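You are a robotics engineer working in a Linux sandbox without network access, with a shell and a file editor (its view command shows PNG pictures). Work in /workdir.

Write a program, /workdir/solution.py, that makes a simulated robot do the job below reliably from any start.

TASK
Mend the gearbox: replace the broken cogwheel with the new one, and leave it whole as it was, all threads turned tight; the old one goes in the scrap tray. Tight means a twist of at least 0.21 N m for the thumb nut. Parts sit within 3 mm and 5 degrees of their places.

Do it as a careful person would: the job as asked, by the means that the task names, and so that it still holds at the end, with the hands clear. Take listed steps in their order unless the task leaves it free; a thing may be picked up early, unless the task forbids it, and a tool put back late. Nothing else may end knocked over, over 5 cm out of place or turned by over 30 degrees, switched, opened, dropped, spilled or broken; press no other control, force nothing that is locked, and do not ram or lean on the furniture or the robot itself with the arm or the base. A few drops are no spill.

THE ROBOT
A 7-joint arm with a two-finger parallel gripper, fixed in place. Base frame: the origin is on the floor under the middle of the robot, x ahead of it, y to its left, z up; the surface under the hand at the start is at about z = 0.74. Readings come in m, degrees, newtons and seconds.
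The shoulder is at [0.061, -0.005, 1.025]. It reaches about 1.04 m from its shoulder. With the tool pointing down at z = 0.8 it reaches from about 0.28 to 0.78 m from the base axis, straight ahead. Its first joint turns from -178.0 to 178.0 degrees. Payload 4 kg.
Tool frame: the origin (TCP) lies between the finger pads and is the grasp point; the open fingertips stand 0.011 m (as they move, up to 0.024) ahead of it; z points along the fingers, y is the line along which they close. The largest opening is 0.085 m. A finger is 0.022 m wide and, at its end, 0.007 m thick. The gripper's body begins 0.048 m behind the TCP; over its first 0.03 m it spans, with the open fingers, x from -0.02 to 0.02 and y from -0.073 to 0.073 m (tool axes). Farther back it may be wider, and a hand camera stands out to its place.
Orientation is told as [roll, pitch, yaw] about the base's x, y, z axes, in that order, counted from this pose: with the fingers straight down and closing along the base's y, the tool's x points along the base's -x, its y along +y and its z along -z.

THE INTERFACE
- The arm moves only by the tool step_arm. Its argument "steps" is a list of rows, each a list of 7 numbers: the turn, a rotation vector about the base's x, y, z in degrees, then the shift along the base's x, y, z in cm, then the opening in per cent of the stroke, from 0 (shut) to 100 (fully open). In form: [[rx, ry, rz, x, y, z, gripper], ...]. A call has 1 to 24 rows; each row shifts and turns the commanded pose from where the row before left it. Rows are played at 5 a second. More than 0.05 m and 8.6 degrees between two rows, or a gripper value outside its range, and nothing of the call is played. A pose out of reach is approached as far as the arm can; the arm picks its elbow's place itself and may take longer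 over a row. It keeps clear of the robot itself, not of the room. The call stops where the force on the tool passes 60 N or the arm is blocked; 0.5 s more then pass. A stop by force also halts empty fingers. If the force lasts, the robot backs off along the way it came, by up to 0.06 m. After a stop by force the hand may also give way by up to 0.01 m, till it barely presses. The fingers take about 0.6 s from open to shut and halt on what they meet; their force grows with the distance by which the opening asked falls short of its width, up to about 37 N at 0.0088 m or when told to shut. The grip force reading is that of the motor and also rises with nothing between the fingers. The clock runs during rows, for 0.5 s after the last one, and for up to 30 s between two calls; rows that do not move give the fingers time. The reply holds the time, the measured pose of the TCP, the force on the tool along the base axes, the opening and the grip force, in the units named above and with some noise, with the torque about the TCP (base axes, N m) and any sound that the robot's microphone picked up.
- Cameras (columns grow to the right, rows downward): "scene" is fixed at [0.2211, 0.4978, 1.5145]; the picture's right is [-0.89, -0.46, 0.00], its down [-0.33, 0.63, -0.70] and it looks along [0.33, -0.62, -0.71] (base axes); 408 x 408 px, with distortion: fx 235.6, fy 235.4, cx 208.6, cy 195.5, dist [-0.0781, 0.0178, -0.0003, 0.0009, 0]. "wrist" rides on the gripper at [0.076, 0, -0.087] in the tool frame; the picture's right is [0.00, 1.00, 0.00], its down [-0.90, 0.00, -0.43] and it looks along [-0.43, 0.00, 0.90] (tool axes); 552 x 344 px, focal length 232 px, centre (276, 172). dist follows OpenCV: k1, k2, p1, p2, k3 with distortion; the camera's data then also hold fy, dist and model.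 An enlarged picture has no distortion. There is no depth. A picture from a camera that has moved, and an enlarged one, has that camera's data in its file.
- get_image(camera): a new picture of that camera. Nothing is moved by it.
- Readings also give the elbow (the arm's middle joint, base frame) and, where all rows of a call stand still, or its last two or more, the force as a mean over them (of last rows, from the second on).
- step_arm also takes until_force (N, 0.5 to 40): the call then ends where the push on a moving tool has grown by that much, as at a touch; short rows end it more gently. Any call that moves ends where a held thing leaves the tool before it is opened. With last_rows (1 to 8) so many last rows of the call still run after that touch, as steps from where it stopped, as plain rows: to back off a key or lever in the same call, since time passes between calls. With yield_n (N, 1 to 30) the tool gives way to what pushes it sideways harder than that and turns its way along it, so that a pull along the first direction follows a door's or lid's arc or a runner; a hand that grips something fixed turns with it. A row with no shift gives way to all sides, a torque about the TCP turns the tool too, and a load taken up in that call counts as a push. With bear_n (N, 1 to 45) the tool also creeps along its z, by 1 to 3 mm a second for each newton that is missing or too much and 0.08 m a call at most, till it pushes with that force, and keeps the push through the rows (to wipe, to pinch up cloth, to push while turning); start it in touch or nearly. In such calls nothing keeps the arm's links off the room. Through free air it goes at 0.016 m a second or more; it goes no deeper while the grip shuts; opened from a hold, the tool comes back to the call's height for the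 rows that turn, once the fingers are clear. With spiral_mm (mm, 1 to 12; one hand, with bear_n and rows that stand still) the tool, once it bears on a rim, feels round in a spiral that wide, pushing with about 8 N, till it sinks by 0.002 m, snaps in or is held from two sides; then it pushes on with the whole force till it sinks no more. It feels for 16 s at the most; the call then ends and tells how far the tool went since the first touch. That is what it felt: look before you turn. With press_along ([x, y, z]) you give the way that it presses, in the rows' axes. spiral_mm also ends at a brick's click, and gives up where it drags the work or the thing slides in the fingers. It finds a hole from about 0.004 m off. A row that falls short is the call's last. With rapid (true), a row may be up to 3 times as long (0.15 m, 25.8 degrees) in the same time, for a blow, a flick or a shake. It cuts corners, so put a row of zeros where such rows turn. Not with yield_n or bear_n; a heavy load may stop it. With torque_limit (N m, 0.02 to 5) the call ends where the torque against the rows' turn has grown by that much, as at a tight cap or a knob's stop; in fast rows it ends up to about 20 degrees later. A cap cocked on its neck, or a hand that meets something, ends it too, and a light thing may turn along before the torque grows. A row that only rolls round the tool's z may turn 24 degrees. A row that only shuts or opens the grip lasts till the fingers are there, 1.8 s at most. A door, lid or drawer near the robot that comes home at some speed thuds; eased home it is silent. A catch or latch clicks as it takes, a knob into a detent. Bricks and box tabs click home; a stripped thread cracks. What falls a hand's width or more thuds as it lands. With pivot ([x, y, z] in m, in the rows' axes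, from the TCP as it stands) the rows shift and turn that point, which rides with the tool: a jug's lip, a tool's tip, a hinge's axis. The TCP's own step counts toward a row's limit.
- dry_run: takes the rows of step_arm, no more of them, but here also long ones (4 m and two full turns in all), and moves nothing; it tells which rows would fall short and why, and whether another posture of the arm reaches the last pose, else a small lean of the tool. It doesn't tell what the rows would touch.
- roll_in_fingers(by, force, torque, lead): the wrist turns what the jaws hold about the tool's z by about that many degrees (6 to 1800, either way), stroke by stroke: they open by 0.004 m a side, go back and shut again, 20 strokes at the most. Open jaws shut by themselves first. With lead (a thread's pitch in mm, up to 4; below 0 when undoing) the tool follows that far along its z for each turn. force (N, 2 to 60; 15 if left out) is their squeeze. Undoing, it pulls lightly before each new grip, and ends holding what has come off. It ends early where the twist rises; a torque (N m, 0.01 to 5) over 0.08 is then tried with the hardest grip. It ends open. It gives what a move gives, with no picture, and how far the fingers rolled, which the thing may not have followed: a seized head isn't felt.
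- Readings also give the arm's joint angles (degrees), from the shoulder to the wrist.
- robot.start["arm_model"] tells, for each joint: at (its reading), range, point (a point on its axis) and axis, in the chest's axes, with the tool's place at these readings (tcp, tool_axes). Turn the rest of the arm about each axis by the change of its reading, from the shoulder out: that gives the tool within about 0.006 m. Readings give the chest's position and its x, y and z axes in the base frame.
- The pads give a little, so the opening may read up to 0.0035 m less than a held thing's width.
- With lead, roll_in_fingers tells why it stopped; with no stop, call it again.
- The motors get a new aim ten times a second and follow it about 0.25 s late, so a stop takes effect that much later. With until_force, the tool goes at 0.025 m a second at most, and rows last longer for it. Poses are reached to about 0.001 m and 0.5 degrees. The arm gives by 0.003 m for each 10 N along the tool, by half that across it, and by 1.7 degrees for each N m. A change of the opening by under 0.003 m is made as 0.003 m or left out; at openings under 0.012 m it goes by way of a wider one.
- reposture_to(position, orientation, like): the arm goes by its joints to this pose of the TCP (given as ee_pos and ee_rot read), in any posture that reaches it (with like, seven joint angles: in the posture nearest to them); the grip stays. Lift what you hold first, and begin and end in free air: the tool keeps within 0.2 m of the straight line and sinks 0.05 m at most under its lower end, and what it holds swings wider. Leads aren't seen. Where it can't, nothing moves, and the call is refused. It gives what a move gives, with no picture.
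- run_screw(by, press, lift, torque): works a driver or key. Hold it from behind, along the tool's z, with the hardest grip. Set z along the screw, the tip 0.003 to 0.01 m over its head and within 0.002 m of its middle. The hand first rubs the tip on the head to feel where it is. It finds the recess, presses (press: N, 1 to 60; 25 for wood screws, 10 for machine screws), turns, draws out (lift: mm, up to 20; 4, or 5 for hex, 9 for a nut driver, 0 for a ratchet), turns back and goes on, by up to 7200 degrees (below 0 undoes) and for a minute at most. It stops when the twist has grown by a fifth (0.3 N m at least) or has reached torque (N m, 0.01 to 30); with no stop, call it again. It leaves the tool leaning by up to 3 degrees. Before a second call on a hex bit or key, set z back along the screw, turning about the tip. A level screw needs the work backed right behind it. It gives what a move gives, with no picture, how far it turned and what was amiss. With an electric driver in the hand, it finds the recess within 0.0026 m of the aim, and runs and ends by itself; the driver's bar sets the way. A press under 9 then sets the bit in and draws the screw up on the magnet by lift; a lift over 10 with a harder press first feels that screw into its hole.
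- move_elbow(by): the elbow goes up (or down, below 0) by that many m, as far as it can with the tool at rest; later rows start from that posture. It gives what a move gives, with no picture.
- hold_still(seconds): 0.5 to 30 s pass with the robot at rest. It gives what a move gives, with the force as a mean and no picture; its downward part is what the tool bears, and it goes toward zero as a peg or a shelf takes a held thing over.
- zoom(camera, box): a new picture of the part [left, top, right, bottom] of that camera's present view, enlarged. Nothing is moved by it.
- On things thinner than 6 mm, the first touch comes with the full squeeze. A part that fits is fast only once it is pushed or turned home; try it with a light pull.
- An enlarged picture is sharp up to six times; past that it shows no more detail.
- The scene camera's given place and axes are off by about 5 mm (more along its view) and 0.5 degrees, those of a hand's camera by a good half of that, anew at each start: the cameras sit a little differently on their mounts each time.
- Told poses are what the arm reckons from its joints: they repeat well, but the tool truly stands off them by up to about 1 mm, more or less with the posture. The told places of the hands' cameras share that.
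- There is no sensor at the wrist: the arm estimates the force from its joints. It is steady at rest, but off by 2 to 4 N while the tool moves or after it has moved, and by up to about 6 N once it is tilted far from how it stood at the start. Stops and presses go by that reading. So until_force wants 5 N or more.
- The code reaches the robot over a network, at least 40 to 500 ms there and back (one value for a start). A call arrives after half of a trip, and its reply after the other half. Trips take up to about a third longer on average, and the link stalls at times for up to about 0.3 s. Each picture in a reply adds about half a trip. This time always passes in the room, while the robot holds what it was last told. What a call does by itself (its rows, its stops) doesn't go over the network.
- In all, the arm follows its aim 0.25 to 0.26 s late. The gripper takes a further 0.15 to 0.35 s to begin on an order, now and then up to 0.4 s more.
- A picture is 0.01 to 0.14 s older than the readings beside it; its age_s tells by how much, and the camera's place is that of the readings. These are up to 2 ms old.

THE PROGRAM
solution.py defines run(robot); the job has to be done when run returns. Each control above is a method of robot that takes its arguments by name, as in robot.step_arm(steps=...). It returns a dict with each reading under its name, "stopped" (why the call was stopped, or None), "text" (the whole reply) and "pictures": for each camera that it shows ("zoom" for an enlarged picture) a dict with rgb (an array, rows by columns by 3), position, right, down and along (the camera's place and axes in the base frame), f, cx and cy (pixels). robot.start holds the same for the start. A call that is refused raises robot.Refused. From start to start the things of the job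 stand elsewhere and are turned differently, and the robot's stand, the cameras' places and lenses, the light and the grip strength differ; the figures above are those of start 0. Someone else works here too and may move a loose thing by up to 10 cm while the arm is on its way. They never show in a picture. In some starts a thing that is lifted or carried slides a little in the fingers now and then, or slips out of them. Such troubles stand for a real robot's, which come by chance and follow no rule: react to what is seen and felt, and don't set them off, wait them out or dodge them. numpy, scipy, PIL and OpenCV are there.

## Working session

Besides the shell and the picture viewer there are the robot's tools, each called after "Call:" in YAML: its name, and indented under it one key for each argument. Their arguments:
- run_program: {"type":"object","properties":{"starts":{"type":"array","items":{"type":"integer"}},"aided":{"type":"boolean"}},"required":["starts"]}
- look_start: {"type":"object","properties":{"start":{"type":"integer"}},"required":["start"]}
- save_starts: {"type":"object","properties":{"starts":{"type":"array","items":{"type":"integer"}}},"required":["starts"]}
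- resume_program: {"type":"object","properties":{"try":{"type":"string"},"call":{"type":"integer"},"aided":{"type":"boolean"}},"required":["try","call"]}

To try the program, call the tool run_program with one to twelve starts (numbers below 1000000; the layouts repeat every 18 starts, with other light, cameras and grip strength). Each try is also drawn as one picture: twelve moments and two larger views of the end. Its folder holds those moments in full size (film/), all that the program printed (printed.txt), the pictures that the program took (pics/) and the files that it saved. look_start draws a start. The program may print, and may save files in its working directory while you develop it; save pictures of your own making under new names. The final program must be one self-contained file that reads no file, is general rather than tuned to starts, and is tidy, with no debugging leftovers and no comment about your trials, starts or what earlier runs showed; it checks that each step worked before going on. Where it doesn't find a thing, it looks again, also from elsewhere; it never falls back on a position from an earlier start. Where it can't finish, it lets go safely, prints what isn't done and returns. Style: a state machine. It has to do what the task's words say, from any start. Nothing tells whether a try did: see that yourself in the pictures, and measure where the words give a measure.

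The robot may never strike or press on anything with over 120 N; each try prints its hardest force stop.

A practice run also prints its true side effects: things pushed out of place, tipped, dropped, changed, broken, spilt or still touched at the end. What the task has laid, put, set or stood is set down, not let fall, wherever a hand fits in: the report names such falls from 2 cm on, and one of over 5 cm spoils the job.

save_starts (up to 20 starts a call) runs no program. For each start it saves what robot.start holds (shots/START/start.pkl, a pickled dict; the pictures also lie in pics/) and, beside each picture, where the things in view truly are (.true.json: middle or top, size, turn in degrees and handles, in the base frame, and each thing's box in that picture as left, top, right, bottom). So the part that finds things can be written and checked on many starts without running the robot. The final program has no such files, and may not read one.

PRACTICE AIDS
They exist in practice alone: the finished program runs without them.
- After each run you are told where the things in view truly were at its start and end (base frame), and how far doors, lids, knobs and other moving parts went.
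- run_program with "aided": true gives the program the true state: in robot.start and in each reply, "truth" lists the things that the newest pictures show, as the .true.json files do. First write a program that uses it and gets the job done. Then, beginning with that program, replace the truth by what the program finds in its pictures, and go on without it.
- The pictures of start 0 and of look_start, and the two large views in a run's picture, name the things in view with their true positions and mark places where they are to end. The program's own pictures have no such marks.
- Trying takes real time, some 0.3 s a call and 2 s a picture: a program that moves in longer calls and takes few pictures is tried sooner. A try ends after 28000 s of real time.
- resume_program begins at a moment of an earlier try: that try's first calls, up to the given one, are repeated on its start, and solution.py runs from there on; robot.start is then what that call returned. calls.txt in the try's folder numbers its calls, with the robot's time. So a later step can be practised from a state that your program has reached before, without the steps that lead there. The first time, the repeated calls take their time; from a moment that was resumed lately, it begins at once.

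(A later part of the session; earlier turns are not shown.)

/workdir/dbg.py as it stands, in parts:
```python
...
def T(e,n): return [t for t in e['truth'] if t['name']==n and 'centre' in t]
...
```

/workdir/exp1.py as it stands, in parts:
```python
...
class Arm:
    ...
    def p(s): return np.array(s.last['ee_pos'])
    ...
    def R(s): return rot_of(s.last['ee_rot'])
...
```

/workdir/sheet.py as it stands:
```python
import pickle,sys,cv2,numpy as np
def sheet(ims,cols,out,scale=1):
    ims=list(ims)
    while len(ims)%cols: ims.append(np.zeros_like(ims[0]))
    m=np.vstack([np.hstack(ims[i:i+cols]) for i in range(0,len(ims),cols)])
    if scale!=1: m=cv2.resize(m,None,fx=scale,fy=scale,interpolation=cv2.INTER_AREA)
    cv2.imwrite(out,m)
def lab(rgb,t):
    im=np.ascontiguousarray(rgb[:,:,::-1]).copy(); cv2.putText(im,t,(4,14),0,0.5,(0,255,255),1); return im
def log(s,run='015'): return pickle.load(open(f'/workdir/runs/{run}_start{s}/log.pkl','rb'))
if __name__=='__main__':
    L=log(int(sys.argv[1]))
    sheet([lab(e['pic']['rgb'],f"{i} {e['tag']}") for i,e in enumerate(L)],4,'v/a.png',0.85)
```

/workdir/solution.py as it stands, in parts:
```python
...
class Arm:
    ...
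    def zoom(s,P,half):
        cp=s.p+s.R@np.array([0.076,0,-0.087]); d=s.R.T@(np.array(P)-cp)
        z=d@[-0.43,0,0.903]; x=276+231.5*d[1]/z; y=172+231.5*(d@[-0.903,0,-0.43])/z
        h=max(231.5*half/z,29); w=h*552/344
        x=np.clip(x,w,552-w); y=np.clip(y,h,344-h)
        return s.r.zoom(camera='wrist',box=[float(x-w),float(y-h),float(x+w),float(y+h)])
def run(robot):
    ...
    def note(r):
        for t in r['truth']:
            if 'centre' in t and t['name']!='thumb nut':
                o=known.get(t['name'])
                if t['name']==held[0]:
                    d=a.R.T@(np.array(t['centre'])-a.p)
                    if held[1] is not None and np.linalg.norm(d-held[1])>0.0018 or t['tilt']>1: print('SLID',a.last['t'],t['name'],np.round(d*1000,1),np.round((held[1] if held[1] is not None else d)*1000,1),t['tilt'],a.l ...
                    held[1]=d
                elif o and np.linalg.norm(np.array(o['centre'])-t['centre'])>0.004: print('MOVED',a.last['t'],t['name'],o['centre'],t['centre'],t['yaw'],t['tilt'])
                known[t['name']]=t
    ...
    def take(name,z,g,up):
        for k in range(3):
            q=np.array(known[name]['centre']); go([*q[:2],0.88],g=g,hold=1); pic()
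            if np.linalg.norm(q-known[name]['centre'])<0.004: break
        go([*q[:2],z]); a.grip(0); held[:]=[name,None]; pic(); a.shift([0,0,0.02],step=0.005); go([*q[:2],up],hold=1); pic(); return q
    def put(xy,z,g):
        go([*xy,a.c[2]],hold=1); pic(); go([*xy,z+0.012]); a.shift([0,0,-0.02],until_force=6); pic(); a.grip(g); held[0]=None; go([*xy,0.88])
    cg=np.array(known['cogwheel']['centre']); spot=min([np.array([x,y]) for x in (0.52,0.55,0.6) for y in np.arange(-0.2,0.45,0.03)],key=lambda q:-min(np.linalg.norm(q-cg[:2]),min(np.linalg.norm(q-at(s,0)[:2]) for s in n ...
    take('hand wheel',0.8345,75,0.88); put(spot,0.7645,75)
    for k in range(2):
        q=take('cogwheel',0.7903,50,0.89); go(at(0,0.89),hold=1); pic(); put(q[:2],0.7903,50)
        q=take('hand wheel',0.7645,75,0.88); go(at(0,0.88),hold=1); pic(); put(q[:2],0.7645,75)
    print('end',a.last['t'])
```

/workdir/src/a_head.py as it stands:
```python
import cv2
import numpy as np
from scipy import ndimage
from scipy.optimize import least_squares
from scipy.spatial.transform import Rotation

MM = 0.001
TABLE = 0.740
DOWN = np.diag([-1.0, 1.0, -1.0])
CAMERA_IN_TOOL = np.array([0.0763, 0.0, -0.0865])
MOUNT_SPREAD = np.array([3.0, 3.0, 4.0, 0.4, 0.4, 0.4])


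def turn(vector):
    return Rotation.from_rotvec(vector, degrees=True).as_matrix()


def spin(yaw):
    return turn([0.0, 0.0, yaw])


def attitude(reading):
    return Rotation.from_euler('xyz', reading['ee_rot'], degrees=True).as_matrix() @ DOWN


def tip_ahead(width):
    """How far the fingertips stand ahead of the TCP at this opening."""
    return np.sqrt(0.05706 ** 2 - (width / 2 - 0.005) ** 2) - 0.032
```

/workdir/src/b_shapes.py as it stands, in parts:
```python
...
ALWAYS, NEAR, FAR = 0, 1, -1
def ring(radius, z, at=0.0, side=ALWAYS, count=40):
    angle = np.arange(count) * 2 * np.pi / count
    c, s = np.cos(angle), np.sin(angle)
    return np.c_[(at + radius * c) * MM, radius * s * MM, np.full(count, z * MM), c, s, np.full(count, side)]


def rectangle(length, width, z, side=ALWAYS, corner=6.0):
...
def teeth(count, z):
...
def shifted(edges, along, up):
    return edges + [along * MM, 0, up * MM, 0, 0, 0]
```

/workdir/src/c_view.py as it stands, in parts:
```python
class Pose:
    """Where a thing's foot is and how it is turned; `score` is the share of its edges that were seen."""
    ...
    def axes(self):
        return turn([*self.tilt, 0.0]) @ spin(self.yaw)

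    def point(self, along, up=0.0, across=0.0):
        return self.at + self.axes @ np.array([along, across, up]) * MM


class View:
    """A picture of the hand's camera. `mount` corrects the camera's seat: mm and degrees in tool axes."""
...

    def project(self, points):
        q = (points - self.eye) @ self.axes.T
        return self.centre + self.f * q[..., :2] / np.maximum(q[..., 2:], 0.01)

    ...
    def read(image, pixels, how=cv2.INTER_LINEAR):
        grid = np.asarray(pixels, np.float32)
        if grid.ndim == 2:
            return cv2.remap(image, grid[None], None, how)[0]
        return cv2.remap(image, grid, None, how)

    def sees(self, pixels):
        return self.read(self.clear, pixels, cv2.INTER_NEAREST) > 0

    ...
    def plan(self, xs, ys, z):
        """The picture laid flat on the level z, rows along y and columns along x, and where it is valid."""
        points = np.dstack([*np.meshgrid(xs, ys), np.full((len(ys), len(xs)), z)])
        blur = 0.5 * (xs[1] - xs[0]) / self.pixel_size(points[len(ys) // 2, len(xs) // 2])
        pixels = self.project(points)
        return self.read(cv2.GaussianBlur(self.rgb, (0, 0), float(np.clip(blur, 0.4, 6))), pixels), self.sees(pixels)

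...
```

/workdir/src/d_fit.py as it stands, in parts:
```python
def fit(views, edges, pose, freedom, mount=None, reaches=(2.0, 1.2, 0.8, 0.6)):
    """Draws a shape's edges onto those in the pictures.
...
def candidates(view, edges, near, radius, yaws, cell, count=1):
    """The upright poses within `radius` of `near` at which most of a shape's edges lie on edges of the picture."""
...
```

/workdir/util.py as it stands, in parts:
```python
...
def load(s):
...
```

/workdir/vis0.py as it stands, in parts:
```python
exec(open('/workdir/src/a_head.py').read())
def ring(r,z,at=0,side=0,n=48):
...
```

```bash
cd /workdir && cat >> src/b_shapes.py <<'E'


def hub(z):
    return np.vstack([ring(10.65, z), ring(4.5, z, side=NEAR, count=24), ring(4.9, z, side=FAR, count=24)])


@dataclass(frozen=True, eq=False)
class Shape:
    """How a thing looks. `colour` bounds log(red/green), log(blue/green) and the brightness of its `face`."""
    edges: np.ndarray
    face: np.ndarray
    colour: tuple
    period: float
    cell: float


GREY = (-0.09, 0.09, -0.1, 0.1, 0.3, 1.0)
YELLOW = (-0.05, 0.45, -2.5, -0.2, 0.1, 1.0)
PLATE = Shape(np.vstack([rectangle(275.2, 99.8, 18, FAR), rectangle(274.6, 99.2, 0, NEAR)]),
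              rectangle(255, 86, 18), (-0.5, -0.05, -0.4, -0.01, 0.08, 0.65), 180, 4 * MM)
TRAY = Shape(np.vstack([rectangle(139.5, 124, 29, FAR, 10), rectangle(132, 116.5, 30, FAR, 10),
                        rectangle(135, 119.5, 30, NEAR, 10)]), ring(50, 4), YELLOW, 180, 3 * MM)
BAR = Shape(np.vstack([rectangle(259.5, 31.9, 10), ring(9.65, 10, -52.2),
                       *(ring(5.15, 10, at, count=20) for at in (-115, 8.4, 61.2, 115))]),
            rectangle(240, 24, 10), (-0.2, 0.2, -0.25, 0.2, 0.2, 1.0), 360, 2 * MM)
NUT = Shape(np.vstack([ring(13.55, 15), ring(5.1, 15, count=20)]), ring(9, 15), YELLOW, 0, 1.2 * MM)
WHEEL = Shape(np.vstack([ring(21.35, 14.5, side=FAR), ring(19.9, 16, side=NEAR)]),
              np.vstack([ring(16, 16), ring(6, 16)]), (-0.2, 0.2, -0.2, 0.25, 0.0, 0.36), 0, 1.2 * MM)
OUTPUT_GEAR = Shape(np.vstack([teeth(28, 9.5), hub(25)]), ring(26, 9.5), (-0.9, 0.05, 0.17, 2.0, 0.05, 1.0),
                    360 / 28, 1.2 * MM)
NEW_COG = Shape(np.vstack([teeth(32, 9.5), hub(37)]), ring(31, 9.5), GREY, 360 / 32, 1.2 * MM)
OLD_COG = replace(NEW_COG, colour=(0.07, 0.45, -0.9, -0.12, 0.08, 0.8))
WHOLE_GEARBOX = np.vstack([PLATE.edges, shifted(BAR.edges[np.abs(BAR.edges[:, 0] - 0.02) < 0.06], 0, 56),
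                           shifted(NUT.edges, -115, 66), shifted(NUT.edges, 115, 66), shifted(WHEEL.edges, -52.2, 70)])
E
sed -i '1i from dataclasses import dataclass, replace\n' src/a_head.py
cat >> src/d_fit.py <<'E'


def tints(colours, white):
    relative = np.log((colours + 0.02) / (white + 0.02))
    return relative[..., 0] - relative[..., 1], relative[..., 2] - relative[..., 1], colours.mean(axis=-1)


def colour_share(view, shape, pose, white):
    """The share of the shape's face that shows its colour."""
    pixels = view.project(pose.at + shape.face[:, :3] @ pose.axes.T)
    pixels = pixels[view.sees(pixels)]
    if len(pixels) < 0.2 * len(shape.face):
        return 0.0
    values = np.stack(tints(view.read(view.smooth, pixels), white), axis=1)
    return float(np.mean(np.all((values >= shape.colour[::2]) & (values <= shape.colour[1::2]), axis=1)))


def locate(view, shape, near, radius, white, yaw=None):
    """The upright things of this shape and colour within `radius` of `near`, best first."""
    close = radius < 0.03
    cell = shape.cell * (0.5 if close else 1.0)
    pace = np.degrees(1.5 * cell / np.linalg.norm(shape.edges[:, :2], axis=1).max())
    if yaw is None:
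        yaws = np.linspace(0, shape.period, int(shape.period / pace) + 1, endpoint=False)
    else:
        yaws = yaw + np.arange(-int(8 / pace), int(8 / pace) + 1) * pace
    found = []
    for guess in candidates(view, shape.edges, near, radius, yaws, cell, 2 if close else 8):
        if colour_share(view, shape, guess, white) > 0.4:
            reaches = [max(k * cell / MM, 0.6) for k in (1.5, 1.0, 0.6, 0.4)]
            found.append(fit([view], shape.edges, guess, [5, 5, 0, 0, 0, 3 * (shape.period > 0)], reaches=reaches))
    return sorted(found, key=lambda pose: -pose.score)
E
cat > t5.py <<'E'
from dbg import *
M=pickle.load(open('mounts.pkl','rb'))
for s,(m,at,yaw) in M.items():
    L=log(s); V=[View(e['pic'],e,m) for e in L[:4]]
    px=[]
    for v in V[:4]:
        im,ok=v.plan(np.arange(.48,.75,.01),np.arange(-.3,.5,.01),TABLE); px.append(im[ok])
    white=np.median(np.vstack(px),0)
    tr={'PLATE':at,'NEW_COG':T(L[19],'cogwheel')[0]['centre'],'TRAY':T(L[22],'scrap tray')[0]['centre']}
    print('start',s)
    for n in ('PLATE','TRAY','NEW_COG','NUT','WHEEL','OUTPUT_GEAR','OLD_COG','BAR'):
        t0=time.time(); good=[];bad=[]
        for k,v in enumerate(V):
            r=locate(v,globals()[n],np.array([0.62,v.tcp[1]-0.02,TABLE]),0.25,white)
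            g=[p for p in r if n in tr and np.linalg.norm(p.at[:2]-tr[n][:2])<0.008]
            if g: good.append(f'{k}:{g[0].score:.2f}({np.linalg.norm(g[0].at[:2]-tr[n][:2])*1000:.1f})')
            bad+=[(round(p.score,2),k,p.at[:2].round(2).tolist()) for p in r if p not in g]
        print(' ',n,*good,'false',sorted(bad)[::-1][:2],round(time.time()-t0,1))
E
python3 t5.py
```

```text
start 1
  PLATE 1:0.78(7.6) 2:0.37(4.6) false [(0.68, 2, [0.64, -0.02]), (0.68, 2, [0.63, -0.01])] 2.0
  TRAY 3:0.74(3.1) false [(0.52, 3, [0.7, -0.27]), (0.39, 3, [0.7, -0.28])] 2.0
  NEW_COG 0:0.75(1.3) 1:0.95(1.3) false [(0.3, 2, [0.66, -0.06]), (0.29, 2, [0.63, -0.01])] 1.5
  NUT false [(0.68, 3, [0.56, -0.43]), (0.52, 2, [0.68, -0.13])] 0.3
  WHEEL false [(0.53, 2, [0.63, -0.11]), (0.43, 1, [0.63, 0.01])] 0.4
  OUTPUT_GEAR false [(0.29, 2, [0.65, -0.07])] 1.0
  OLD_COG false [(0.29, 2, [0.63, -0.01]), (0.25, 1, [0.63, -0.02])] 1.0
  BAR false [(0.48, 1, [0.68, -0.05]), (0.48, 1, [0.67, -0.01])] 8.7
start 3
  PLATE 0:0.65(1.5) 1:0.69(0.1) 2:0.75(1.2) false [(0.61, 2, [0.7, 0.15]), (0.57, 1, [0.7, 0.14])] 1.9
  TRAY 2:0.89(0.8) 3:0.68(1.3) false [(0.5, 3, [0.69, -0.17]), (0.46, 3, [0.72, -0.17])] 1.9
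  NEW_COG 0:0.80(1.6) false [(0.35, 2, [0.87, 0.1]), (0.33, 1, [0.87, 0.09])] 1.3
  NUT false [(0.6, 3, [0.56, -0.33]), (0.53, 0, [0.79, 0.23])] 0.2
  WHEEL false [(0.54, 0, [0.76, 0.18]), (0.47, 0, [0.77, 0.16])] 0.3
  OUTPUT_GEAR false [] 1.0
  OLD_COG false [] 1.1
  BAR false [(0.44, 2, [0.72, 0.17]), (0.39, 0, [0.84, 0.2])] 8.8
start 5
  PLATE 2:0.46(7.0) 3:0.89(1.2) false [(0.67, 3, [0.58, -0.19]), (0.6, 3, [0.59, -0.24])] 1.9
  TRAY 3:0.69(3.2) false [(0.39, 3, [0.75, -0.31]), (0.38, 3, [0.75, -0.29])] 1.7
  NEW_COG 1:0.88(1.0) 2:0.95(0.9) false [(0.4, 3, [0.58, -0.22]), (0.36, 3, [0.62, -0.25])] 1.1
  NUT false [(0.58, 3, [0.63, -0.36]), (0.5, 3, [0.62, -0.22])] 0.2
  WHEEL false [(0.56, 1, [0.86, 0.12]), (0.46, 3, [0.57, -0.17])] 0.3
  OUTPUT_GEAR false [(0.32, 3, [0.6, -0.28])] 1.0
  OLD_COG false [(0.4, 3, [0.58, -0.22]), (0.33, 2, [0.59, -0.24])] 1.1
  BAR false [(0.52, 3, [0.62, -0.21]), (0.52, 3, [0.6, -0.17])] 8.8
start 7
  PLATE 1:0.92(0.3) 2:0.81(7.8) false [(0.71, 2, [0.57, 0.09]), (0.69, 1, [0.59, 0.11])] 1.9
  TRAY 2:0.53(1.5) 3:0.83(1.6) false [(0.64, 3, [0.64, -0.17]), (0.52, 3, [0.65, -0.18])] 1.8
  NEW_COG 0:0.79(0.5) 1:0.91(0.8) false [(0.38, 2, [0.76, 0.14]), (0.36, 1, [0.82, 0.1])] 1.3
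  NUT false [(0.75, 2, [0.77, -0.03]), (0.57, 1, [0.78, 0.12])] 0.2
  WHEEL false [(0.63, 0, [0.84, 0.26]), (0.57, 0, [0.83, 0.25])] 0.3
  OUTPUT_GEAR false [(0.3, 2, [0.54, 0.05])] 1.0
  OLD_COG false [(0.33, 2, [0.58, 0.1])] 1.1
  BAR false [(0.5, 2, [0.6, 0.07]), (0.49, 2, [0.59, 0.06])] 8.9
start 10
  PLATE 1:0.75(0.8) false [(0.72, 1, [0.6, 0.16]), (0.72, 0, [0.59, 0.17])] 2.0
  TRAY 2:0.54(1.2) 3:0.59(2.8) false [(0.52, 2, [0.66, -0.1]), (0.51, 2, [0.65, -0.12])] 1.9
  NEW_COG 0:0.81(1.4) false [(0.35, 2, [0.85, -0.05]), (0.33, 2, [0.85, 0.11])] 1.3
  NUT false [(0.52, 3, [0.51, -0.28]), (0.5, 2, [0.87, -0.06])] 0.2
  WHEEL false [(0.51, 3, [0.64, -0.44]), (0.48, 2, [0.84, -0.05])] 0.3
  OUTPUT_GEAR false [] 1.0
  OLD_COG false [] 1.1
  BAR false [(0.42, 2, [0.87, 0.05]), (0.39, 0, [0.57, 0.19])] 8.7
start 14
  PLATE 1:0.82(1.2) 2:0.62(6.6) false [(0.66, 1, [0.72, 0.08]), (0.65, 1, [0.72, 0.11])] 2.1
  TRAY 2:0.52(1.1) 3:0.52(0.2) false [(0.56, 3, [0.62, -0.14]), (0.56, 2, [0.62, -0.15])] 1.9
  NEW_COG 0:0.87(1.2) 1:0.95(0.7) false [(0.42, 3, [0.87, -0.15]), (0.37, 2, [0.86, -0.15])] 1.4
  NUT false [(0.72, 3, [0.56, -0.43]), (0.53, 1, [0.73, 0.2])] 0.2
  WHEEL false [(0.47, 3, [0.85, -0.15]), (0.4, 1, [0.74, 0.13])] 0.3
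  OUTPUT_GEAR false [] 1.0
  OLD_COG false [] 1.1
  BAR false [(0.42, 2, [0.76, 0.08]), (0.39, 1, [0.87, 0.06])] 8.7
start 15
  PLATE 1:0.76(2.3) 2:0.90(1.3) false [(0.7, 2, [0.62, -0.01]), (0.67, 2, [0.64, -0.01])] 1.9
  TRAY 2:0.58(6.4) 3:0.52(2.2) false [(0.52, 2, [0.7, -0.24]), (0.51, 2, [0.71, -0.25])] 1.8
  NEW_COG 0:0.95(1.4) 1:0.96(1.3) false [(0.36, 3, [0.87, -0.21]), (0.36, 1, [0.62, -0.02])] 1.2
  NUT false [(0.6, 3, [0.56, -0.42]), (0.52, 1, [0.49, -0.01])] 0.2
  WHEEL false [(0.55, 3, [0.86, -0.2]), (0.47, 1, [0.56, -0.04])] 0.3
  OUTPUT_GEAR false [] 0.9
  OLD_COG false [(0.33, 2, [0.63, -0.01]), (0.32, 1, [0.61, -0.02])] 1.1
  BAR false [(0.46, 1, [0.63, -0.02]), (0.44, 1, [0.55, 0.01])] 9.0
start 16
  PLATE 1:0.90(0.5) 2:0.76(4.7) false [(0.79, 2, [0.8, 0.05]), (0.7, 2, [0.62, 0.1])] 2.0
  TRAY 2:0.66(0.3) 3:0.80(1.8) false [(0.61, 3, [0.64, -0.17]), (0.57, 3, [0.65, -0.16])] 2.0
  NEW_COG 0:0.80(0.8) false [(0.38, 1, [0.82, 0.04]), (0.37, 0, [0.78, 0.2])] 1.3
  NUT false [(0.61, 2, [0.78, -0.06]), (0.6, 1, [0.79, 0.09])] 0.2
  WHEEL false [(0.7, 0, [0.84, 0.22]), (0.63, 0, [0.83, 0.21])] 0.3
  OUTPUT_GEAR false [] 0.9
  OLD_COG false [(0.29, 2, [0.63, 0.12])] 1.1
  BAR false [(0.53, 2, [0.64, 0.11]), (0.41, 2, [0.84, 0.01])] 8.8
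```

```bash
cd /workdir && cat > t6.py <<'E'
from dbg import *
M=pickle.load(open('mounts.pkl','rb'))
for s,(m,at,yaw) in M.items():
    L=log(s); V=[View(e['pic'],e,m*0) for e in L[:4]]
    px=[]
    for v in V[:4]:
        im,ok=v.plan(np.arange(.48,.75,.01),np.arange(-.3,.5,.01),TABLE); px.append(im[ok])
    white=np.median(np.vstack(px),0)
    tr={'PLATE':at,'TRAY':np.array(T(L[22],'scrap tray')[0]['centre'])}
    for n in tr:
        sh=globals()[n]; R=[]; t0=time.time()
        for k,v in enumerate(V):
            for g in candidates(v,sh.edges,np.array([0.62,v.tcp[1]-0.02,TABLE]),0.25,np.arange(0,180,2.5),sh.cell,8):
                c=colour_share(v,sh,g,white)
                if c>0.3: R.append((round(float(g.score*c),2),round(c,2),k,round(np.linalg.norm(g.at[:2]-tr[n][:2])*1000),g))
        R.sort(key=lambda r:-r[0]); print(s,n,[r[:4] for r in R[:3]],'far',[r[:4] for r in R if r[3]>50][:1])
        if n=='PLATE':
            g=R[0][4]; v=V[R[0][2]]
            o=[candidates(v,WHOLE_GEARBOX,g.at,0.03,g.yaw+f+np.arange(-4,4.1,1),0.002)[0] for f in (0,180)]
            print('    ',[(round(float(p.score),2),round(np.linalg.norm(p.at-at)*1000,1),round((p.yaw-yaw+90)%360-90,1)) for p in o],round(time.time()-t0,1))
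E
python3 t6.py
```

```text
1 PLATE [(0.35, 0.84, 1, 4), (0.29, 0.75, 2, 3), (0.23, 0.76, 1, 13)] far [(0.15, 0.56, 2, 61)]
     [(0.36, np.float64(3.4), 179.7), (0.47, np.float64(3.4), -0.3)] 2.1
1 TRAY [(0.44, 1.0, 3, 8), (0.4, 1.0, 3, 18), (0.37, 1.0, 3, 2)] far []
3 PLATE [(0.19, 0.74, 0, 3), (0.19, 0.56, 1, 5), (0.17, 0.81, 2, 7)] far []
     [(0.19, np.float64(3.0), 180.7), (0.2, np.float64(3.0), 0.7)] 2.1
3 TRAY [(0.48, 1.0, 3, 5), (0.39, 0.93, 3, 15), (0.37, 1.0, 3, 14)] far []
5 PLATE [(0.33, 0.82, 2, 6), (0.33, 0.78, 3, 2), (0.25, 0.8, 2, 7)] far [(0.07, 0.36, 1, 143)]
     [(0.39, np.float64(0.2), 180.4), (0.51, np.float64(0.2), 0.4)] 2.1
5 TRAY [(0.41, 1.0, 3, 12), (0.36, 0.97, 3, 19), (0.36, 1.0, 3, 10)] far []
7 PLATE [(0.26, 0.63, 1, 5), (0.19, 0.76, 2, 3), (0.17, 0.58, 1, 10)] far [(0.1, 0.49, 2, 213)]
     [(0.42, np.float64(3.0), 180.0), (0.53, np.float64(3.0), 0.0)] 2.1
7 TRAY [(0.48, 1.0, 3, 2), (0.41, 1.0, 3, 10), (0.41, 1.0, 3, 8)] far []
10 PLATE [(0.22, 0.67, 1, 4), (0.2, 0.59, 1, 13), (0.18, 0.59, 1, 16)] far [(0.12, 0.41, 2, 303)]
     [(0.38, np.float64(2.1), 180.0), (0.49, np.float64(2.1), 0.0)] 2.0
10 TRAY [(0.45, 1.0, 3, 4), (0.44, 1.0, 2, 6), (0.44, 1.0, 2, 8)] far []
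14 PLATE [(0.28, 0.74, 1, 7), (0.21, 0.68, 1, 11), (0.2, 0.59, 1, 18)] far [(0.14, 0.58, 1, 52)]
     [(0.3, np.float64(2.4), 179.8), (0.38, np.float64(2.4), -0.2)] 2.0
14 TRAY [(0.56, 1.0, 3, 3), (0.51, 1.0, 2, 4), (0.46, 1.0, 2, 6)] far []
15 PLATE [(0.3, 0.74, 2, 3), (0.2, 0.67, 2, 14), (0.19, 0.66, 2, 11)] far [(0.13, 0.48, 2, 69)]
     [(0.41, np.float64(1.3), 180.6), (0.53, np.float64(1.3), 0.6)] 1.9
15 TRAY [(0.44, 1.0, 3, 3), (0.43, 1.0, 3, 12), (0.43, 1.0, 3, 7)] far []
16 PLATE [(0.33, 0.75, 1, 4), (0.25, 0.78, 1, 11), (0.21, 0.69, 0, 7)] far [(0.08, 0.37, 2, 215)]
     [(0.39, np.float64(3.6), 180.4), (0.47, np.float64(3.4), -0.6)] 1.8
16 TRAY [(0.47, 1.0, 3, 3), (0.39, 1.0, 3, 11), (0.38, 1.0, 3, 16)] far []
```

```bash
cd /workdir && cat > src/e_bench.py <<'E'


class Bench:
    """A map of the bare table top, drawn from pictures taken from above."""
    CELL = 4 * MM
    xs, ys = np.arange(0.3, 0.95, CELL), np.arange(-0.55, 0.7, CELL)

    def __init__(self, views):
        x, y = np.meshgrid(self.xs, self.ys)
        self.points = np.dstack([x, y])
        plans = [view.plan(self.xs, self.ys, TABLE) for view in views]
        ahead = (x > 0.48) & (x < 0.75) & (np.abs(y - 0.1) < 0.35)
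        self.white = np.median(np.vstack([image[valid & ahead] for image, valid in plans]), axis=0)
        self.bare = np.zeros(x.shape, bool)
        slant = np.full(x.shape, np.inf)
        for view, (image, valid) in zip(views, plans):
            red, blue, bright = tints(cv2.GaussianBlur(image, (0, 0), 0.7), self.white)
            step = np.hypot(*np.gradient(np.log(bright + 0.05)))
            plain = valid & (np.abs(red) < 0.06) & (np.abs(blue) < 0.07) & (bright > 0.25) & (step < 0.035)
            labels, _ = ndimage.label(ndimage.binary_opening(plain, iterations=2))
            sizes = np.bincount(labels.ravel())
            sizes[0] = 0
            here = np.where(valid, np.hypot(x - view.eye[0], y - view.eye[1] + 0.05), np.inf)
            self.bare = np.where(here < slant, (sizes * self.CELL ** 2 > 0.015)[labels], self.bare)
            slant = np.minimum(slant, here)
        holes, _ = ndimage.label(~self.bare)
        self.bare |= (np.bincount(holes.ravel()) < 6)[holes]
E
cat > t7.py <<'E'
from dbg import *
M=pickle.load(open('mounts.pkl','rb')); out=[]
for s,(m,at,yaw) in M.items():
    L=log(s); V=[View(e['pic'],e,m) for e in L[:4]]; b=Bench(V)
    im=np.zeros((*b.bare.shape,3),np.float32); sl=np.full(b.bare.shape,9.)
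    for v in V:
        p,ok=v.plan(b.xs,b.ys,TABLE); h=np.where(ok,np.hypot(b.points[...,0]-v.eye[0],b.points[...,1]-v.eye[1]+.05),9); im[h<sl]=p[h<sl]; sl=np.minimum(sl,h)
    im[b.bare]*=[0.6,1.2,0.6]; out.append(cv2.resize((np.clip(im,0,1)*255).astype(np.uint8)[::-1,:,::-1],None,fx=1.5,fy=1.5))
sheet(out,8,'v/a.png')
E
python3 t7.py
```

```text
(no output)
```

View /workdir/v/a.png

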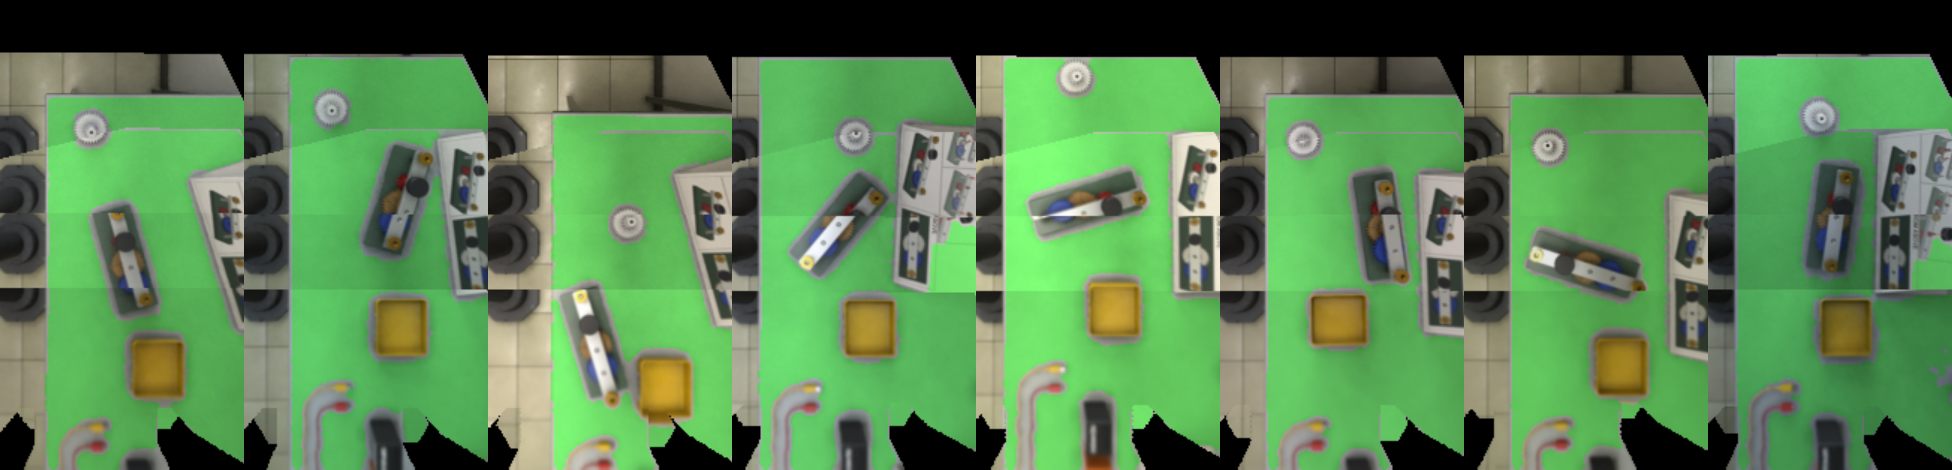

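```bash
cd /workdir && python3 - <<'E'
s=open('src/e_bench.py').read()
s=s.replace("""            here = np.where(valid, np.hypot""","""            inside = ndimage.binary_erosion(valid, iterations=4)
            here = np.where(inside, np.hypot""")
s+='''
    def room(self, things):
        """The distance from each point to the nearest obstacle: the map's, or one of `things` (a, b, radius)."""
        room = ndimage.distance_transform_edt(np.pad(self.bare, 1))[1:-1, 1:-1] * self.CELL
        for a, b, radius in things:
            room = np.minimum(room, distance_to_line(self.points, a[:2], b[:2]) - radius)
        return room

    def value(self, field, points):
        index = [(points[..., 1] - self.ys[0]) / self.CELL, (points[..., 0] - self.xs[0]) / self.CELL]
        return ndimage.map_coordinates(field, index, order=1)


def distance_to_line(points, a, b):
    share = np.clip((points - a) @ (b - a) / max((b - a) @ (b - a), 1e-12), 0, 1)
    return np.linalg.norm(points - a - share[..., None] * (b - a), axis=-1)
'''
open('src/e_bench.py','w').write(s)

s=open('src/c_view.py').read()
s=s.replace('''    def project(self, points):''','''    def within(self, origin, axes):
        """The same picture, reckoned in another frame."""
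        other = copy(self)
        other.eye, other.axes = (self.eye - origin) @ axes, self.axes @ axes
        return other

    def project(self, points):''')
open('src/c_view.py','w').write(s)

s=open('src/d_fit.py').read()
s=s[:s.index('def locate(')]+'''def yaws_to_try(shape, cell, yaw=None):
    pace = np.degrees(1.5 * cell / shape.radius)
    if yaw is None or shape.period < 180:
        return np.linspace(0, shape.period, int(shape.period / pace) + 1, endpoint=False)
    return yaw + np.arange(-int(6 / pace), int(6 / pace) + 1) * pace


def sightings(views, shape, white, level=TABLE):
    """Places on a level where a thing of this shape and colour may stand, the likeliest first."""
    found = []
    for view in views:
        below = np.array([max(view.tcp[0], 0.6), view.tcp[1], level])
        for pose in candidates(view, shape.edges, below, 0.26, yaws_to_try(shape, shape.cell), shape.cell, 8):
            pose.score *= colour_share(view, shape, pose, white)
            found.append(pose)
    kept = []
    for pose in sorted(found, key=lambda pose: -pose.score):
        if pose.score > shape.faintest and all(np.linalg.norm(pose.at - k.at) > shape.radius / 2 for k in kept):
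            kept.append(pose)
    return kept


def locate(view, shape, near, radius, white, yaw=None, loose=0.0):
    """The exact pose of a thing within `radius` of `near`, or None. With `loose` its height and tilt are free."""
    cell = shape.cell * (0.5 if radius < 0.02 else 1.0)
    reaches = [max(k * cell / MM, 0.6) for k in (1.5, 1.0, 0.6, 0.4)]
    freedom = [5, 5, loose, loose, loose, 3 * (shape.period > 0)]
    poses = [fit([view], shape.edges, guess, freedom, reaches=reaches)
             for guess in candidates(view, shape.edges, near, radius, yaws_to_try(shape, cell, yaw), cell, 3)
             if colour_share(view, shape, guess, white) > 0.4]
    best = max(poses, key=lambda pose: pose.score, default=None)
    return best if best and best.score > shape.least else None
'''
open('src/d_fit.py','w').write(s)

s=open('src/b_shapes.py').read()
s=s.replace('''    cell: float
''','''    cell: float
    faintest: float = 0.2
    least: float = 0.55

    @property
    def radius(self):
        return np.linalg.norm(self.edges[:, :2], axis=1).max()

    @property
    def height(self):
        return self.edges[:, 2].max()
''')
s=s.replace("180, 4 * MM)","180, 4 * MM, 0.07, 0.4)").replace("YELLOW, 180, 3 * MM)","YELLOW, 180, 3 * MM, 0.15, 0.35)")
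open('src/b_shapes.py','w').write(s)
s=open('src/a_head.py').read()
s='from copy import copy\n'+s
s=s.replace("from scipy.optimize import least_squares\n","")
s=s.replace('''def attitude(''','''def tilted(tilt):
    return turn([tilt[0], tilt[1], 0.0])


def tilt_of(up):
    """The turn about a level axis, in degrees, that takes the vertical to `up`."""
    axis = np.array([-up[1], up[0]])
    size = np.linalg.norm(axis)
    return axis / max(size, 1e-9) * np.degrees(np.arctan2(size, up[2]))


def heading(vector):
    return np.degrees(np.arctan2(vector[1], vector[0]))


def nearest(angle, period, to):
    return angle + period * round((to - angle) / period)


def at_height(point, z):
    return np.array([point[0], point[1], z])


def attitude(''')
s=s.replace("TABLE = 0.740","TABLE = 0.740\nUP = np.array([0.0, 0.0, 1.0])")
open('src/a_head.py','w').write(s)
s=open('src/c_view.py').read()
s=s.replace("turn([*self.tilt, 0.0]) @ spin","tilted(self.tilt) @ spin")
open('src/c_view.py','w').write(s)
E
cat > src/f_hand.py <<'E'


class Dropped(Exception):
    """The part that was held has left the fingers."""


class Stuck(Exception):
    """The job can't go on."""


class Hand:
    """Moves the tool by poses. The yaw is counted on without wrapping, as the wrist can't turn for ever."""

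    def __init__(self, robot):
        self.robot, self.reading = robot, robot.start
        self.opening, self.holding, self.mount = 100.0, None, np.zeros(6)
        model = robot.start['arm_model']
        shoulder, elbow, wrist = (np.array(model['point'][k]) for k in (1, 3, 5))
        self.shoulder = np.array(robot.start['chest position']) + [model['point'][0][0], 0, shoulder[2]]
        self.span = np.linalg.norm(elbow - shoulder) + np.linalg.norm(wrist - elbow) - 0.005
        self.length = np.linalg.norm(model['tcp'] - wrist)
        self.resync(0.0)

    @property
    def tcp(self):
        return np.array(self.reading['ee_pos'])

    @property
    def width(self):
        return self.reading['width']

    @property
    def axes(self):
        return tool_axes(self.yaw, self.tilt)

    def resync(self, about_yaw):
        measured = attitude(self.reading)
        self.aim, self.tilt = self.tcp, tilt_of(-measured[:, 2])
        self.yaw = nearest(heading(-(tilted(self.tilt).T @ measured)[:, 0]), 360, about_yaw)

    def easy_yaw(self, point):
        """The yaw at which the wrist is in the middle of its range."""
        return heading(point - self.shoulder) - 180

    def lean(self, point, tilt=(0.0, 0.0)):
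        """`tilt`, with as much more lean outward as it takes to reach `point`."""
        tilt = np.array(tilt, float)
        for _ in range(3):
            wrist = point + self.length * tilted(tilt) @ UP - self.shoulder
            out = np.linalg.norm(wrist[:2])
            excess = max(out - np.sqrt(max(self.span ** 2 - wrist[2] ** 2, 0)), 0)
            tilt += np.array([wrist[1], -wrist[0]]) / out * np.degrees(min(excess / self.length, 0.3))
        return tilt

    def play(self, rows, yaw=None, **options):
        """Plays rows that end at the pose just noted. Tells whether they all ran."""
        self.reading = self.robot.step_arm(steps=[[float(v) for v in row] for row in rows], **options)
        done = not self.reading['stopped'] and 'out of reach' not in self.reading['text']
        if not done:
            self.resync(self.yaw if yaw is None else yaw)
        if self.holding and self.width < self.holding - 0.006:
            raise Dropped
        return done

    def move(self, point, yaw=None, tilt=(0.0, 0.0), pace=0.045, rest=0, **options):
        """Goes along a straight line, leaning where the reach asks for it. Tells whether it got there."""
        first = np.r_[self.aim, self.yaw, self.tilt]
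        last = np.r_[point, self.yaw if yaw is None else yaw, tilt]
        count = max(1, int(np.ceil(np.linalg.norm(last[:3] - first[:3]) / pace)))
        while True:
            poses = np.linspace(first, last, count + 1)
            for pose in poses[1:]:
                pose[4:] = self.lean(pose[:3], pose[4:])
            frames = Rotation.from_matrix([tool_axes(pose[3], pose[4:]) for pose in poses])
            turns = (frames[1:] * frames[:-1].inv()).as_rotvec(degrees=True)
            if np.linalg.norm(turns, axis=1).max() < 8.4 and abs(last[3] - first[3]) / count < 8.4:
                break
            count += 1
        rows = np.c_[turns, np.diff(poses[:, :3], axis=0) * 100, np.full(count, self.opening)].tolist()
        for start in range(0, count, 20):
            end = min(start + 20, count)
            self.aim, self.yaw, self.tilt = poses[end, :3], poses[end, 3], poses[end, 4:]
            still = [[0] * 6 + [self.opening]] * (rest if end == count else 0)
            if not self.play(rows[start:end] + still, (poses[start, 3] + self.yaw) / 2, **options):
                return False
        return True

    def settle(self, point, yaw=None, tilt=(0.0, 0.0)):
        """Moves through free air and makes sure that the tool has arrived."""
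        for _ in range(3):
            arrived = self.move(point, yaw, tilt, rest=1)
            twist = np.degrees(Rotation.from_matrix(attitude(self.reading) @ self.axes.T).magnitude())
            if arrived and np.linalg.norm(self.tcp - self.aim) < 1.0 * MM and twist < 0.6:
                return True
            self.resync(self.yaw)
        return arrived

    def shift(self, up, **options):
        return self.move(self.aim + up * UP, tilt=self.tilt, **options)

    def travel(self, point, yaw=None, height=TRAVEL):
        """Up to `height`, and across to above `point`."""
        if self.aim[2] < height - 2 * MM:
            self.move(at_height(self.aim, height), tilt=self.tilt)
        if not self.settle(at_height(point, height), yaw):
            raise Stuck('the arm is held up on its way')

    def feel_down(self, z, force=7.0):
        """Goes straight down to z or to a touch. Tells whether it touched."""
        line, yaw, tilt = self.aim, self.yaw, self.tilt
        while True:
            before = self.tcp[2]
            if self.move(at_height(line, z), yaw, tilt, pace=0.005, until_force=force):
                return False
            if before - self.tcp[2] < 0.7 * MM:
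                return True

    def jaws(self, width):
        self.opening = float(np.clip(width / 0.085 * 100, 0, 100))
        if width > 0:
            self.holding = None
        self.play([[0] * 6 + [self.opening]])

    def roll(self, degrees, rise=0.0):
        """Turns about the tool's own axis, anticlockwise as seen from above."""
        count = int(abs(degrees) / 23.5) + 1
        row = [*(-self.axes[:, 2] * degrees / count), 0, 0, rise * 100 / count, self.opening]
        self.yaw, self.aim = self.yaw + degrees, self.aim + rise * UP
        return self.play([row] * count, self.yaw - degrees / 2)

    def tug(self):
        """Pulls lightly on what is held. If it comes along, the hand stays up and True is told."""
        before = self.tcp[2]
        self.shift(3.5 * MM, rest=1)
        if self.tcp[2] - before > 2.0 * MM:
            return True
        self.shift(-3.5 * MM)
        return False

    def look(self, point=None, radius=None):
        """A picture, enlarged to the ball of `radius` round `point` where that is small enough."""
        if point is not None and radius < 0.06:
            q = CAMERA_AXES @ ((point - self.tcp) @ attitude(self.reading) - CAMERA_IN_TOOL - self.mount[:3] * MM)
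            start = self.robot.start_picture
            size = np.array(start['rgb'].shape[1::-1])
            half = size / size[1] * np.clip(start['f'] * radius / q[2], size[1] / 12, size[1] / 2)
            middle = np.clip([start['cx'], start['cy']] + start['f'] * q[:2] / q[2], half, size - half)
            reply = self.robot.zoom(camera='wrist', box=[float(v) for v in (*(middle - half), *(middle + half))])
        else:
            reply = self.robot.get_image(camera='wrist')
        return View(next(iter(reply['pictures'].values())), self.reading, self.mount)
E
python3 - <<'E'
s=open('/workdir/src/f_hand.py').read()
s=s.replace("""            start = self.robot.start_picture
            size = np.array(start['rgb'].shape[1::-1])
            half = size / size[1] * np.clip(start['f'] * radius / q[2], size[1] / 12, size[1] / 2)
            middle = np.clip([start['cx'], start['cy']] + start['f'] * q[:2] / q[2], half, size - half)
""","""            size = np.array(self.lens['rgb'].shape[1::-1])
            half = size / size[1] * np.clip(self.lens['f'] * radius / q[2], size[1] / 12, size[1] / 2 - 1)
            middle = np.clip(size / 2 + self.lens['f'] * q[:2] / q[2], half, size - half)
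""").replace("        self.resync(0.0)\n","        self.lens = robot.start['pictures']['wrist']\n        self.resync(0.0)\n")
open('/workdir/src/f_hand.py','w').write(s)
s=open('/workdir/src/a_head.py').read()
s=s.replace("MOUNT_SPREAD","CAMERA_AXES = np.array([[0.0, 1.0, 0.0], [-0.9028, 0.0, -0.43], [-0.43, 0.0, 0.9028]])\nMOUNT_SPREAD",1)
s=s.replace("UP = np","TRAVEL = TABLE + 0.132\nUP = np",1)
s=s.replace('''def tilt_of(''','''def tool_axes(yaw, tilt):
    return tilted(tilt) @ spin(yaw) @ DOWN


def tilt_of(''')
open('/workdir/src/a_head.py','w').write(s)
E
cat > src/g_job.py <<'E'


@dataclass(eq=False)
class Part:
    """A part of the gearbox. Its measures are in mm."""
    name: str
    shape: Shape
    along: float           # its seat, along the base plate from the middle
    up: float              # its seat, over the table
    entry: float           # the top of its pin or stud, over the seat
    grip: float            # the TCP over its foot
    width: float           # where it is gripped
    mesh: float = 0.0      # how far over the seat its teeth can land on its neighbour's
    lies: Pose = None      # where it was last seen, unless it is in its seat
    seated: bool = True

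    def __post_init__(self):
        self.trim = np.zeros(2)


SURVEY = [(0.5, 0.4), (0.55, 0.2), (0.55, 0.0), (0.55, -0.2)]
SURVEY_AGAIN = [(0.42, 0.52), (0.6, 0.3), (0.62, 0.1), (0.62, -0.1), (0.55, -0.33)]
SURVEY_HEIGHT = TABLE + 0.31
CARRY = TABLE + 0.097      # the foot of a carried part clears the gearbox here
TRAY_FLOOR = 4 * MM
PITCH = 1.25 * MM
SWING = 150.0              # the wrist's stroke to either side of its middle
TWISTS = (0.3, 0.26, 0.23)
TRIES = 8


class Job:
    """The state machine: each state is a method that returns the next one."""

    def __init__(self, robot):
        self.robot, self.hand = robot, Hand(robot)
        wheel = Part('hand wheel', WHEEL, -52.2, 70, 10, 24.5, 43)
        nuts = [Part('thumb nut', NUT, along, 66, 8, 26, 27.5) for along in (-115, 115)]
        bar = Part('bearing bar', BAR, 0, 56, 24, 25.3, 32)
        gear = Part('output gear', OUTPUT_GEAR, 61.2, 30, 34, 36.8, 21, mesh=11)
        self.old = Part('broken cogwheel', OLD_COG, 8.4, 18, 46, 50.3, 21, mesh=10)
        self.new = replace(self.old, name='new cogwheel', shape=NEW_COG, seated=False)
        self.new.trim = self.old.trim
        self.parts = [wheel, *nuts, bar, gear, self.old, self.new]
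        self.moves = ([(part, self.park) for part in (wheel, *nuts, bar, gear)] + [(self.old, self.scrap)]
                      + [(part, self.insert) for part in (self.new, gear, bar, *nuts, wheel)])
        self.part = self.deliver = self.hold = self.gearbox = self.tray = self.bench = None
        self.spots, self.blocked, self.leads, self.tries = {}, [], None, 0

    def run(self):
        state = self.survey
        while state:
            try:
                state = state()
            except Dropped:
                state = self.recover
            except (Stuck, self.robot.Refused) as why:
                state = self.give_up(why)

    # Finding the way round the bench

    def overview(self, places):
        views = []
        for x, y in places:
            self.hand.travel([x, y], -90.0, SURVEY_HEIGHT)
            views.append(self.hand.look())
        return views

    def survey(self):
        try:
            self.hand.reading = self.robot.reposture_to(position=[*SURVEY[0], SURVEY_HEIGHT], orientation=[0, 0, -90],
                                                        like=[38, 30, 0, 65, 0, 85, 50])
            self.hand.resync(-90.0)
        except self.robot.Refused:
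            pass
        self.views = self.overview(SURVEY)
        self.bench = Bench(self.views)
        return self.calibrate

    def sighted(self, shape):
        """Sightings of a shape in the survey, and then in new pictures from elsewhere."""
        yield from sightings(self.views, shape, self.bench.white)[:3]
        yield from sightings(self.overview(SURVEY_AGAIN), shape, self.bench.white)[:3]

    def calibrate(self):
        """Looks at the gearbox from three sides, for its exact pose and for the camera's seat on the hand."""
        hand = self.hand
        for guess in self.sighted(PLATE):
            middle = nearest(guess.yaw, 90, hand.easy_yaw(guess.at))
            views = []
            for yaw in (middle + 90, middle, middle - 90):
                hand.travel(guess.at, yaw, TABLE + 0.18)
                views.append(hand.look())
            results = []
            for flip in (0, 180):
                yaws = guess.yaw + flip + np.arange(-5, 5.1, 1.0)
                a, b = (candidates(view, WHOLE_GEARBOX, guess.at, 0.04, yaws, 2 * MM)[0] for view in views[::2])
                mount = hand.mount + np.r_[(b.at - a.at) / 2 @ views[0].tool / MM, 0, 0, 0]
                pose = fit(views, WHOLE_GEARBOX, Pose((a.at + b.at) / 2, (a.yaw + b.yaw) / 2), [20, 20, 0, 0, 0, 5],
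                           mount, (4, 3, 2, 1.5, 1, 1))
                dark = colour_share(views[1], WHEEL, Pose(pose.point(-52.2, 70)), self.bench.white)
                results.append((pose.score * dark, pose, mount))
                for view in views:
                    view.seat(hand.mount)
            score, pose, mount = max(results, key=lambda result: result[0])
            if score > 0.5:
                self.gearbox, hand.mount = pose, mount
                return self.plan
        raise Stuck('the gearbox was not found')

    def plan(self):
        """Notes where the tray and the new cogwheel are, and shares out the bare table among the parts."""
        for view in self.views:
            view.seat(self.hand.mount)
        self.tray, self.new.lies = (next(self.sighted(shape), None) for shape in (TRAY, NEW_COG))
        if self.tray is None or self.new.lies is None:
            raise Stuck('the scrap tray or the new cogwheel was not found')
        for part in sorted(self.parts[:5], key=lambda part: -part.shape.radius):
            self.spots[part] = self.free_spot(part)
        return self.next_move

    def obstacles(self, but):
        things = [(self.gearbox.point(-95), self.gearbox.point(95), 0.062), (self.tray.at, self.tray.at, 0.08)]
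        things += [(at, at, 0.04) for at in self.blocked]
        for part in self.parts:
            pose = self.spots.get(part) if part.seated else part.lies
            if pose and part is not but:
                half = 114 if part.shape is BAR else 0
                things.append((pose.point(-half), pose.point(half), part.shape.radius - half * MM))
        return things

    def free_spot(self, part):
        """A place on the table with room for the part and the open hand, near the gearbox and in easy reach."""
        bench, room = self.bench, self.bench.room(self.obstacles(part))
        out = np.linalg.norm(bench.points - self.hand.shoulder[:2], axis=2)
        cost = (0.1 * np.linalg.norm(bench.points - self.seat(part).at[:2], axis=2)
                + 2 * np.maximum(out - (self.hand.span - 0.06), 0) + 2 * np.maximum(0.4 - out, 0))
        best = (-np.inf, None)
        for turned in (0, -20, 20, -40, 40, -60, 60, 90) if part.shape is BAR else (0,):
            yaw = self.gearbox.yaw + turned
            margin = room - max(0.042, part.shape.radius * (part.shape is not BAR) + 0.01)
            if part.shape is BAR:
                for along in np.linspace(-0.125, 0.125, 11):
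                    margin = np.minimum(margin, bench.value(room, bench.points + along * spin(yaw)[:2, 0]) - 0.025)
            merit = np.minimum(margin, 0.03) - cost - abs(turned) * 5e-5
            index = np.unravel_index(np.argmax(merit), merit.shape)
            if merit[index] > best[0] and margin[index] > -0.008:
                best = merit[index], Pose([*bench.points[index], TABLE], yaw)
        if best[1] is None:
            raise Stuck(f'there is no room on the table for the {part.name}')
        return best[1]

    def seat(self, part):
        return Pose(self.gearbox.point(part.along + part.trim[0], part.up, part.trim[1]), self.gearbox.yaw)

    def work_yaw(self):
        """The fingers close across the gearbox."""
        return nearest(self.gearbox.yaw, 180, self.hand.easy_yaw(self.gearbox.at))

    def gearbox_stands(self, view):
        """Checks that the gearbox is where it was; if not, finds it anew."""
        pose = fit([view], PLATE.edges, self.gearbox, [3, 3, 0, 0, 0, 1])
        if pose.score > 0.4 and np.linalg.norm(pose.at - self.gearbox.at) < 2 * MM:
            return True
        for _ in range(2):
            across = nearest(self.gearbox.yaw + 90, 180, self.hand.easy_yaw(self.gearbox.at))
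            self.hand.travel(self.gearbox.at + 0.04 * spin(across)[:, 0], across, TABLE + 0.24)
            view = self.hand.look()
            for guess in sightings([view], PLATE, self.bench.white)[:1]:
                pose = locate(view, PLATE, guess.at, 0.015, self.bench.white, guess.yaw) or guess
                pose.yaw = nearest(pose.yaw, 180, self.gearbox.yaw)
                if np.linalg.norm(pose.at - self.gearbox.at) > 1.5 * MM or abs(pose.yaw - self.gearbox.yaw) > 0.7:
                    self.gearbox = pose
        return False

    # Taking a part

    def next_move(self):
        if not self.moves:
            return self.inspect
        self.part, self.deliver = self.moves[0]
        self.leads, self.tries = None, 0
        return self.approach

    def again(self, state):
        self.tries += 1
        if self.tries > TRIES:
            raise Stuck(f'too many tries with the {self.part.name}')
        return state

    def grasp_yaw(self, pose):
        """The yaw for taking the part: the fingers need room, and a hand that leans has to close across its lean."""
        part, easy = self.part, self.hand.easy_yaw(pose.at)
        if part.seated:
            return self.work_yaw()
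        if part.shape is BAR:
            return nearest(pose.yaw + self.work_yaw() - self.gearbox.yaw, 360, easy)
        if np.linalg.norm(self.hand.lean(pose.at + 0.06 * UP)) > 3:
            return easy
        room = self.bench.room(self.obstacles(part))
        yaws = [nearest(self.work_yaw() + turned, 180, easy) for turned in (0, 45, -45, 90)]
        sides = np.array([-1, 1])[:, None] * (part.width / 2 + 16) * MM
        return max(yaws, key=lambda yaw: min(0.015, *self.bench.value(room, pose.at + sides * spin(yaw)[:, 1])))

    def see(self, pose, radius, enlarged=True):
        """The part's exact pose if it is still within `radius` of `pose`."""
        shape = self.part.shape
        view = self.hand.look(pose.at + 0.6 * shape.height * UP, shape.radius + 0.014) if enlarged else self.hand.look()
        return locate(view, shape, pose.at, radius, self.bench.white, pose.yaw)

    def approach(self):
        part, hand = self.part, self.hand
        pose = self.seat(part) if part.seated else part.lies
        hand.opening = (part.width + 20) / 85 * 100
        hand.travel(pose.at, self.grasp_yaw(pose))
        if part.seated:
            return self.grasp if self.gearbox_stands(hand.look()) else self.again(self.approach)
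        seen = self.see(pose, 0.018)
        if seen is None:
            return self.search
        part.lies = seen
        return self.grasp

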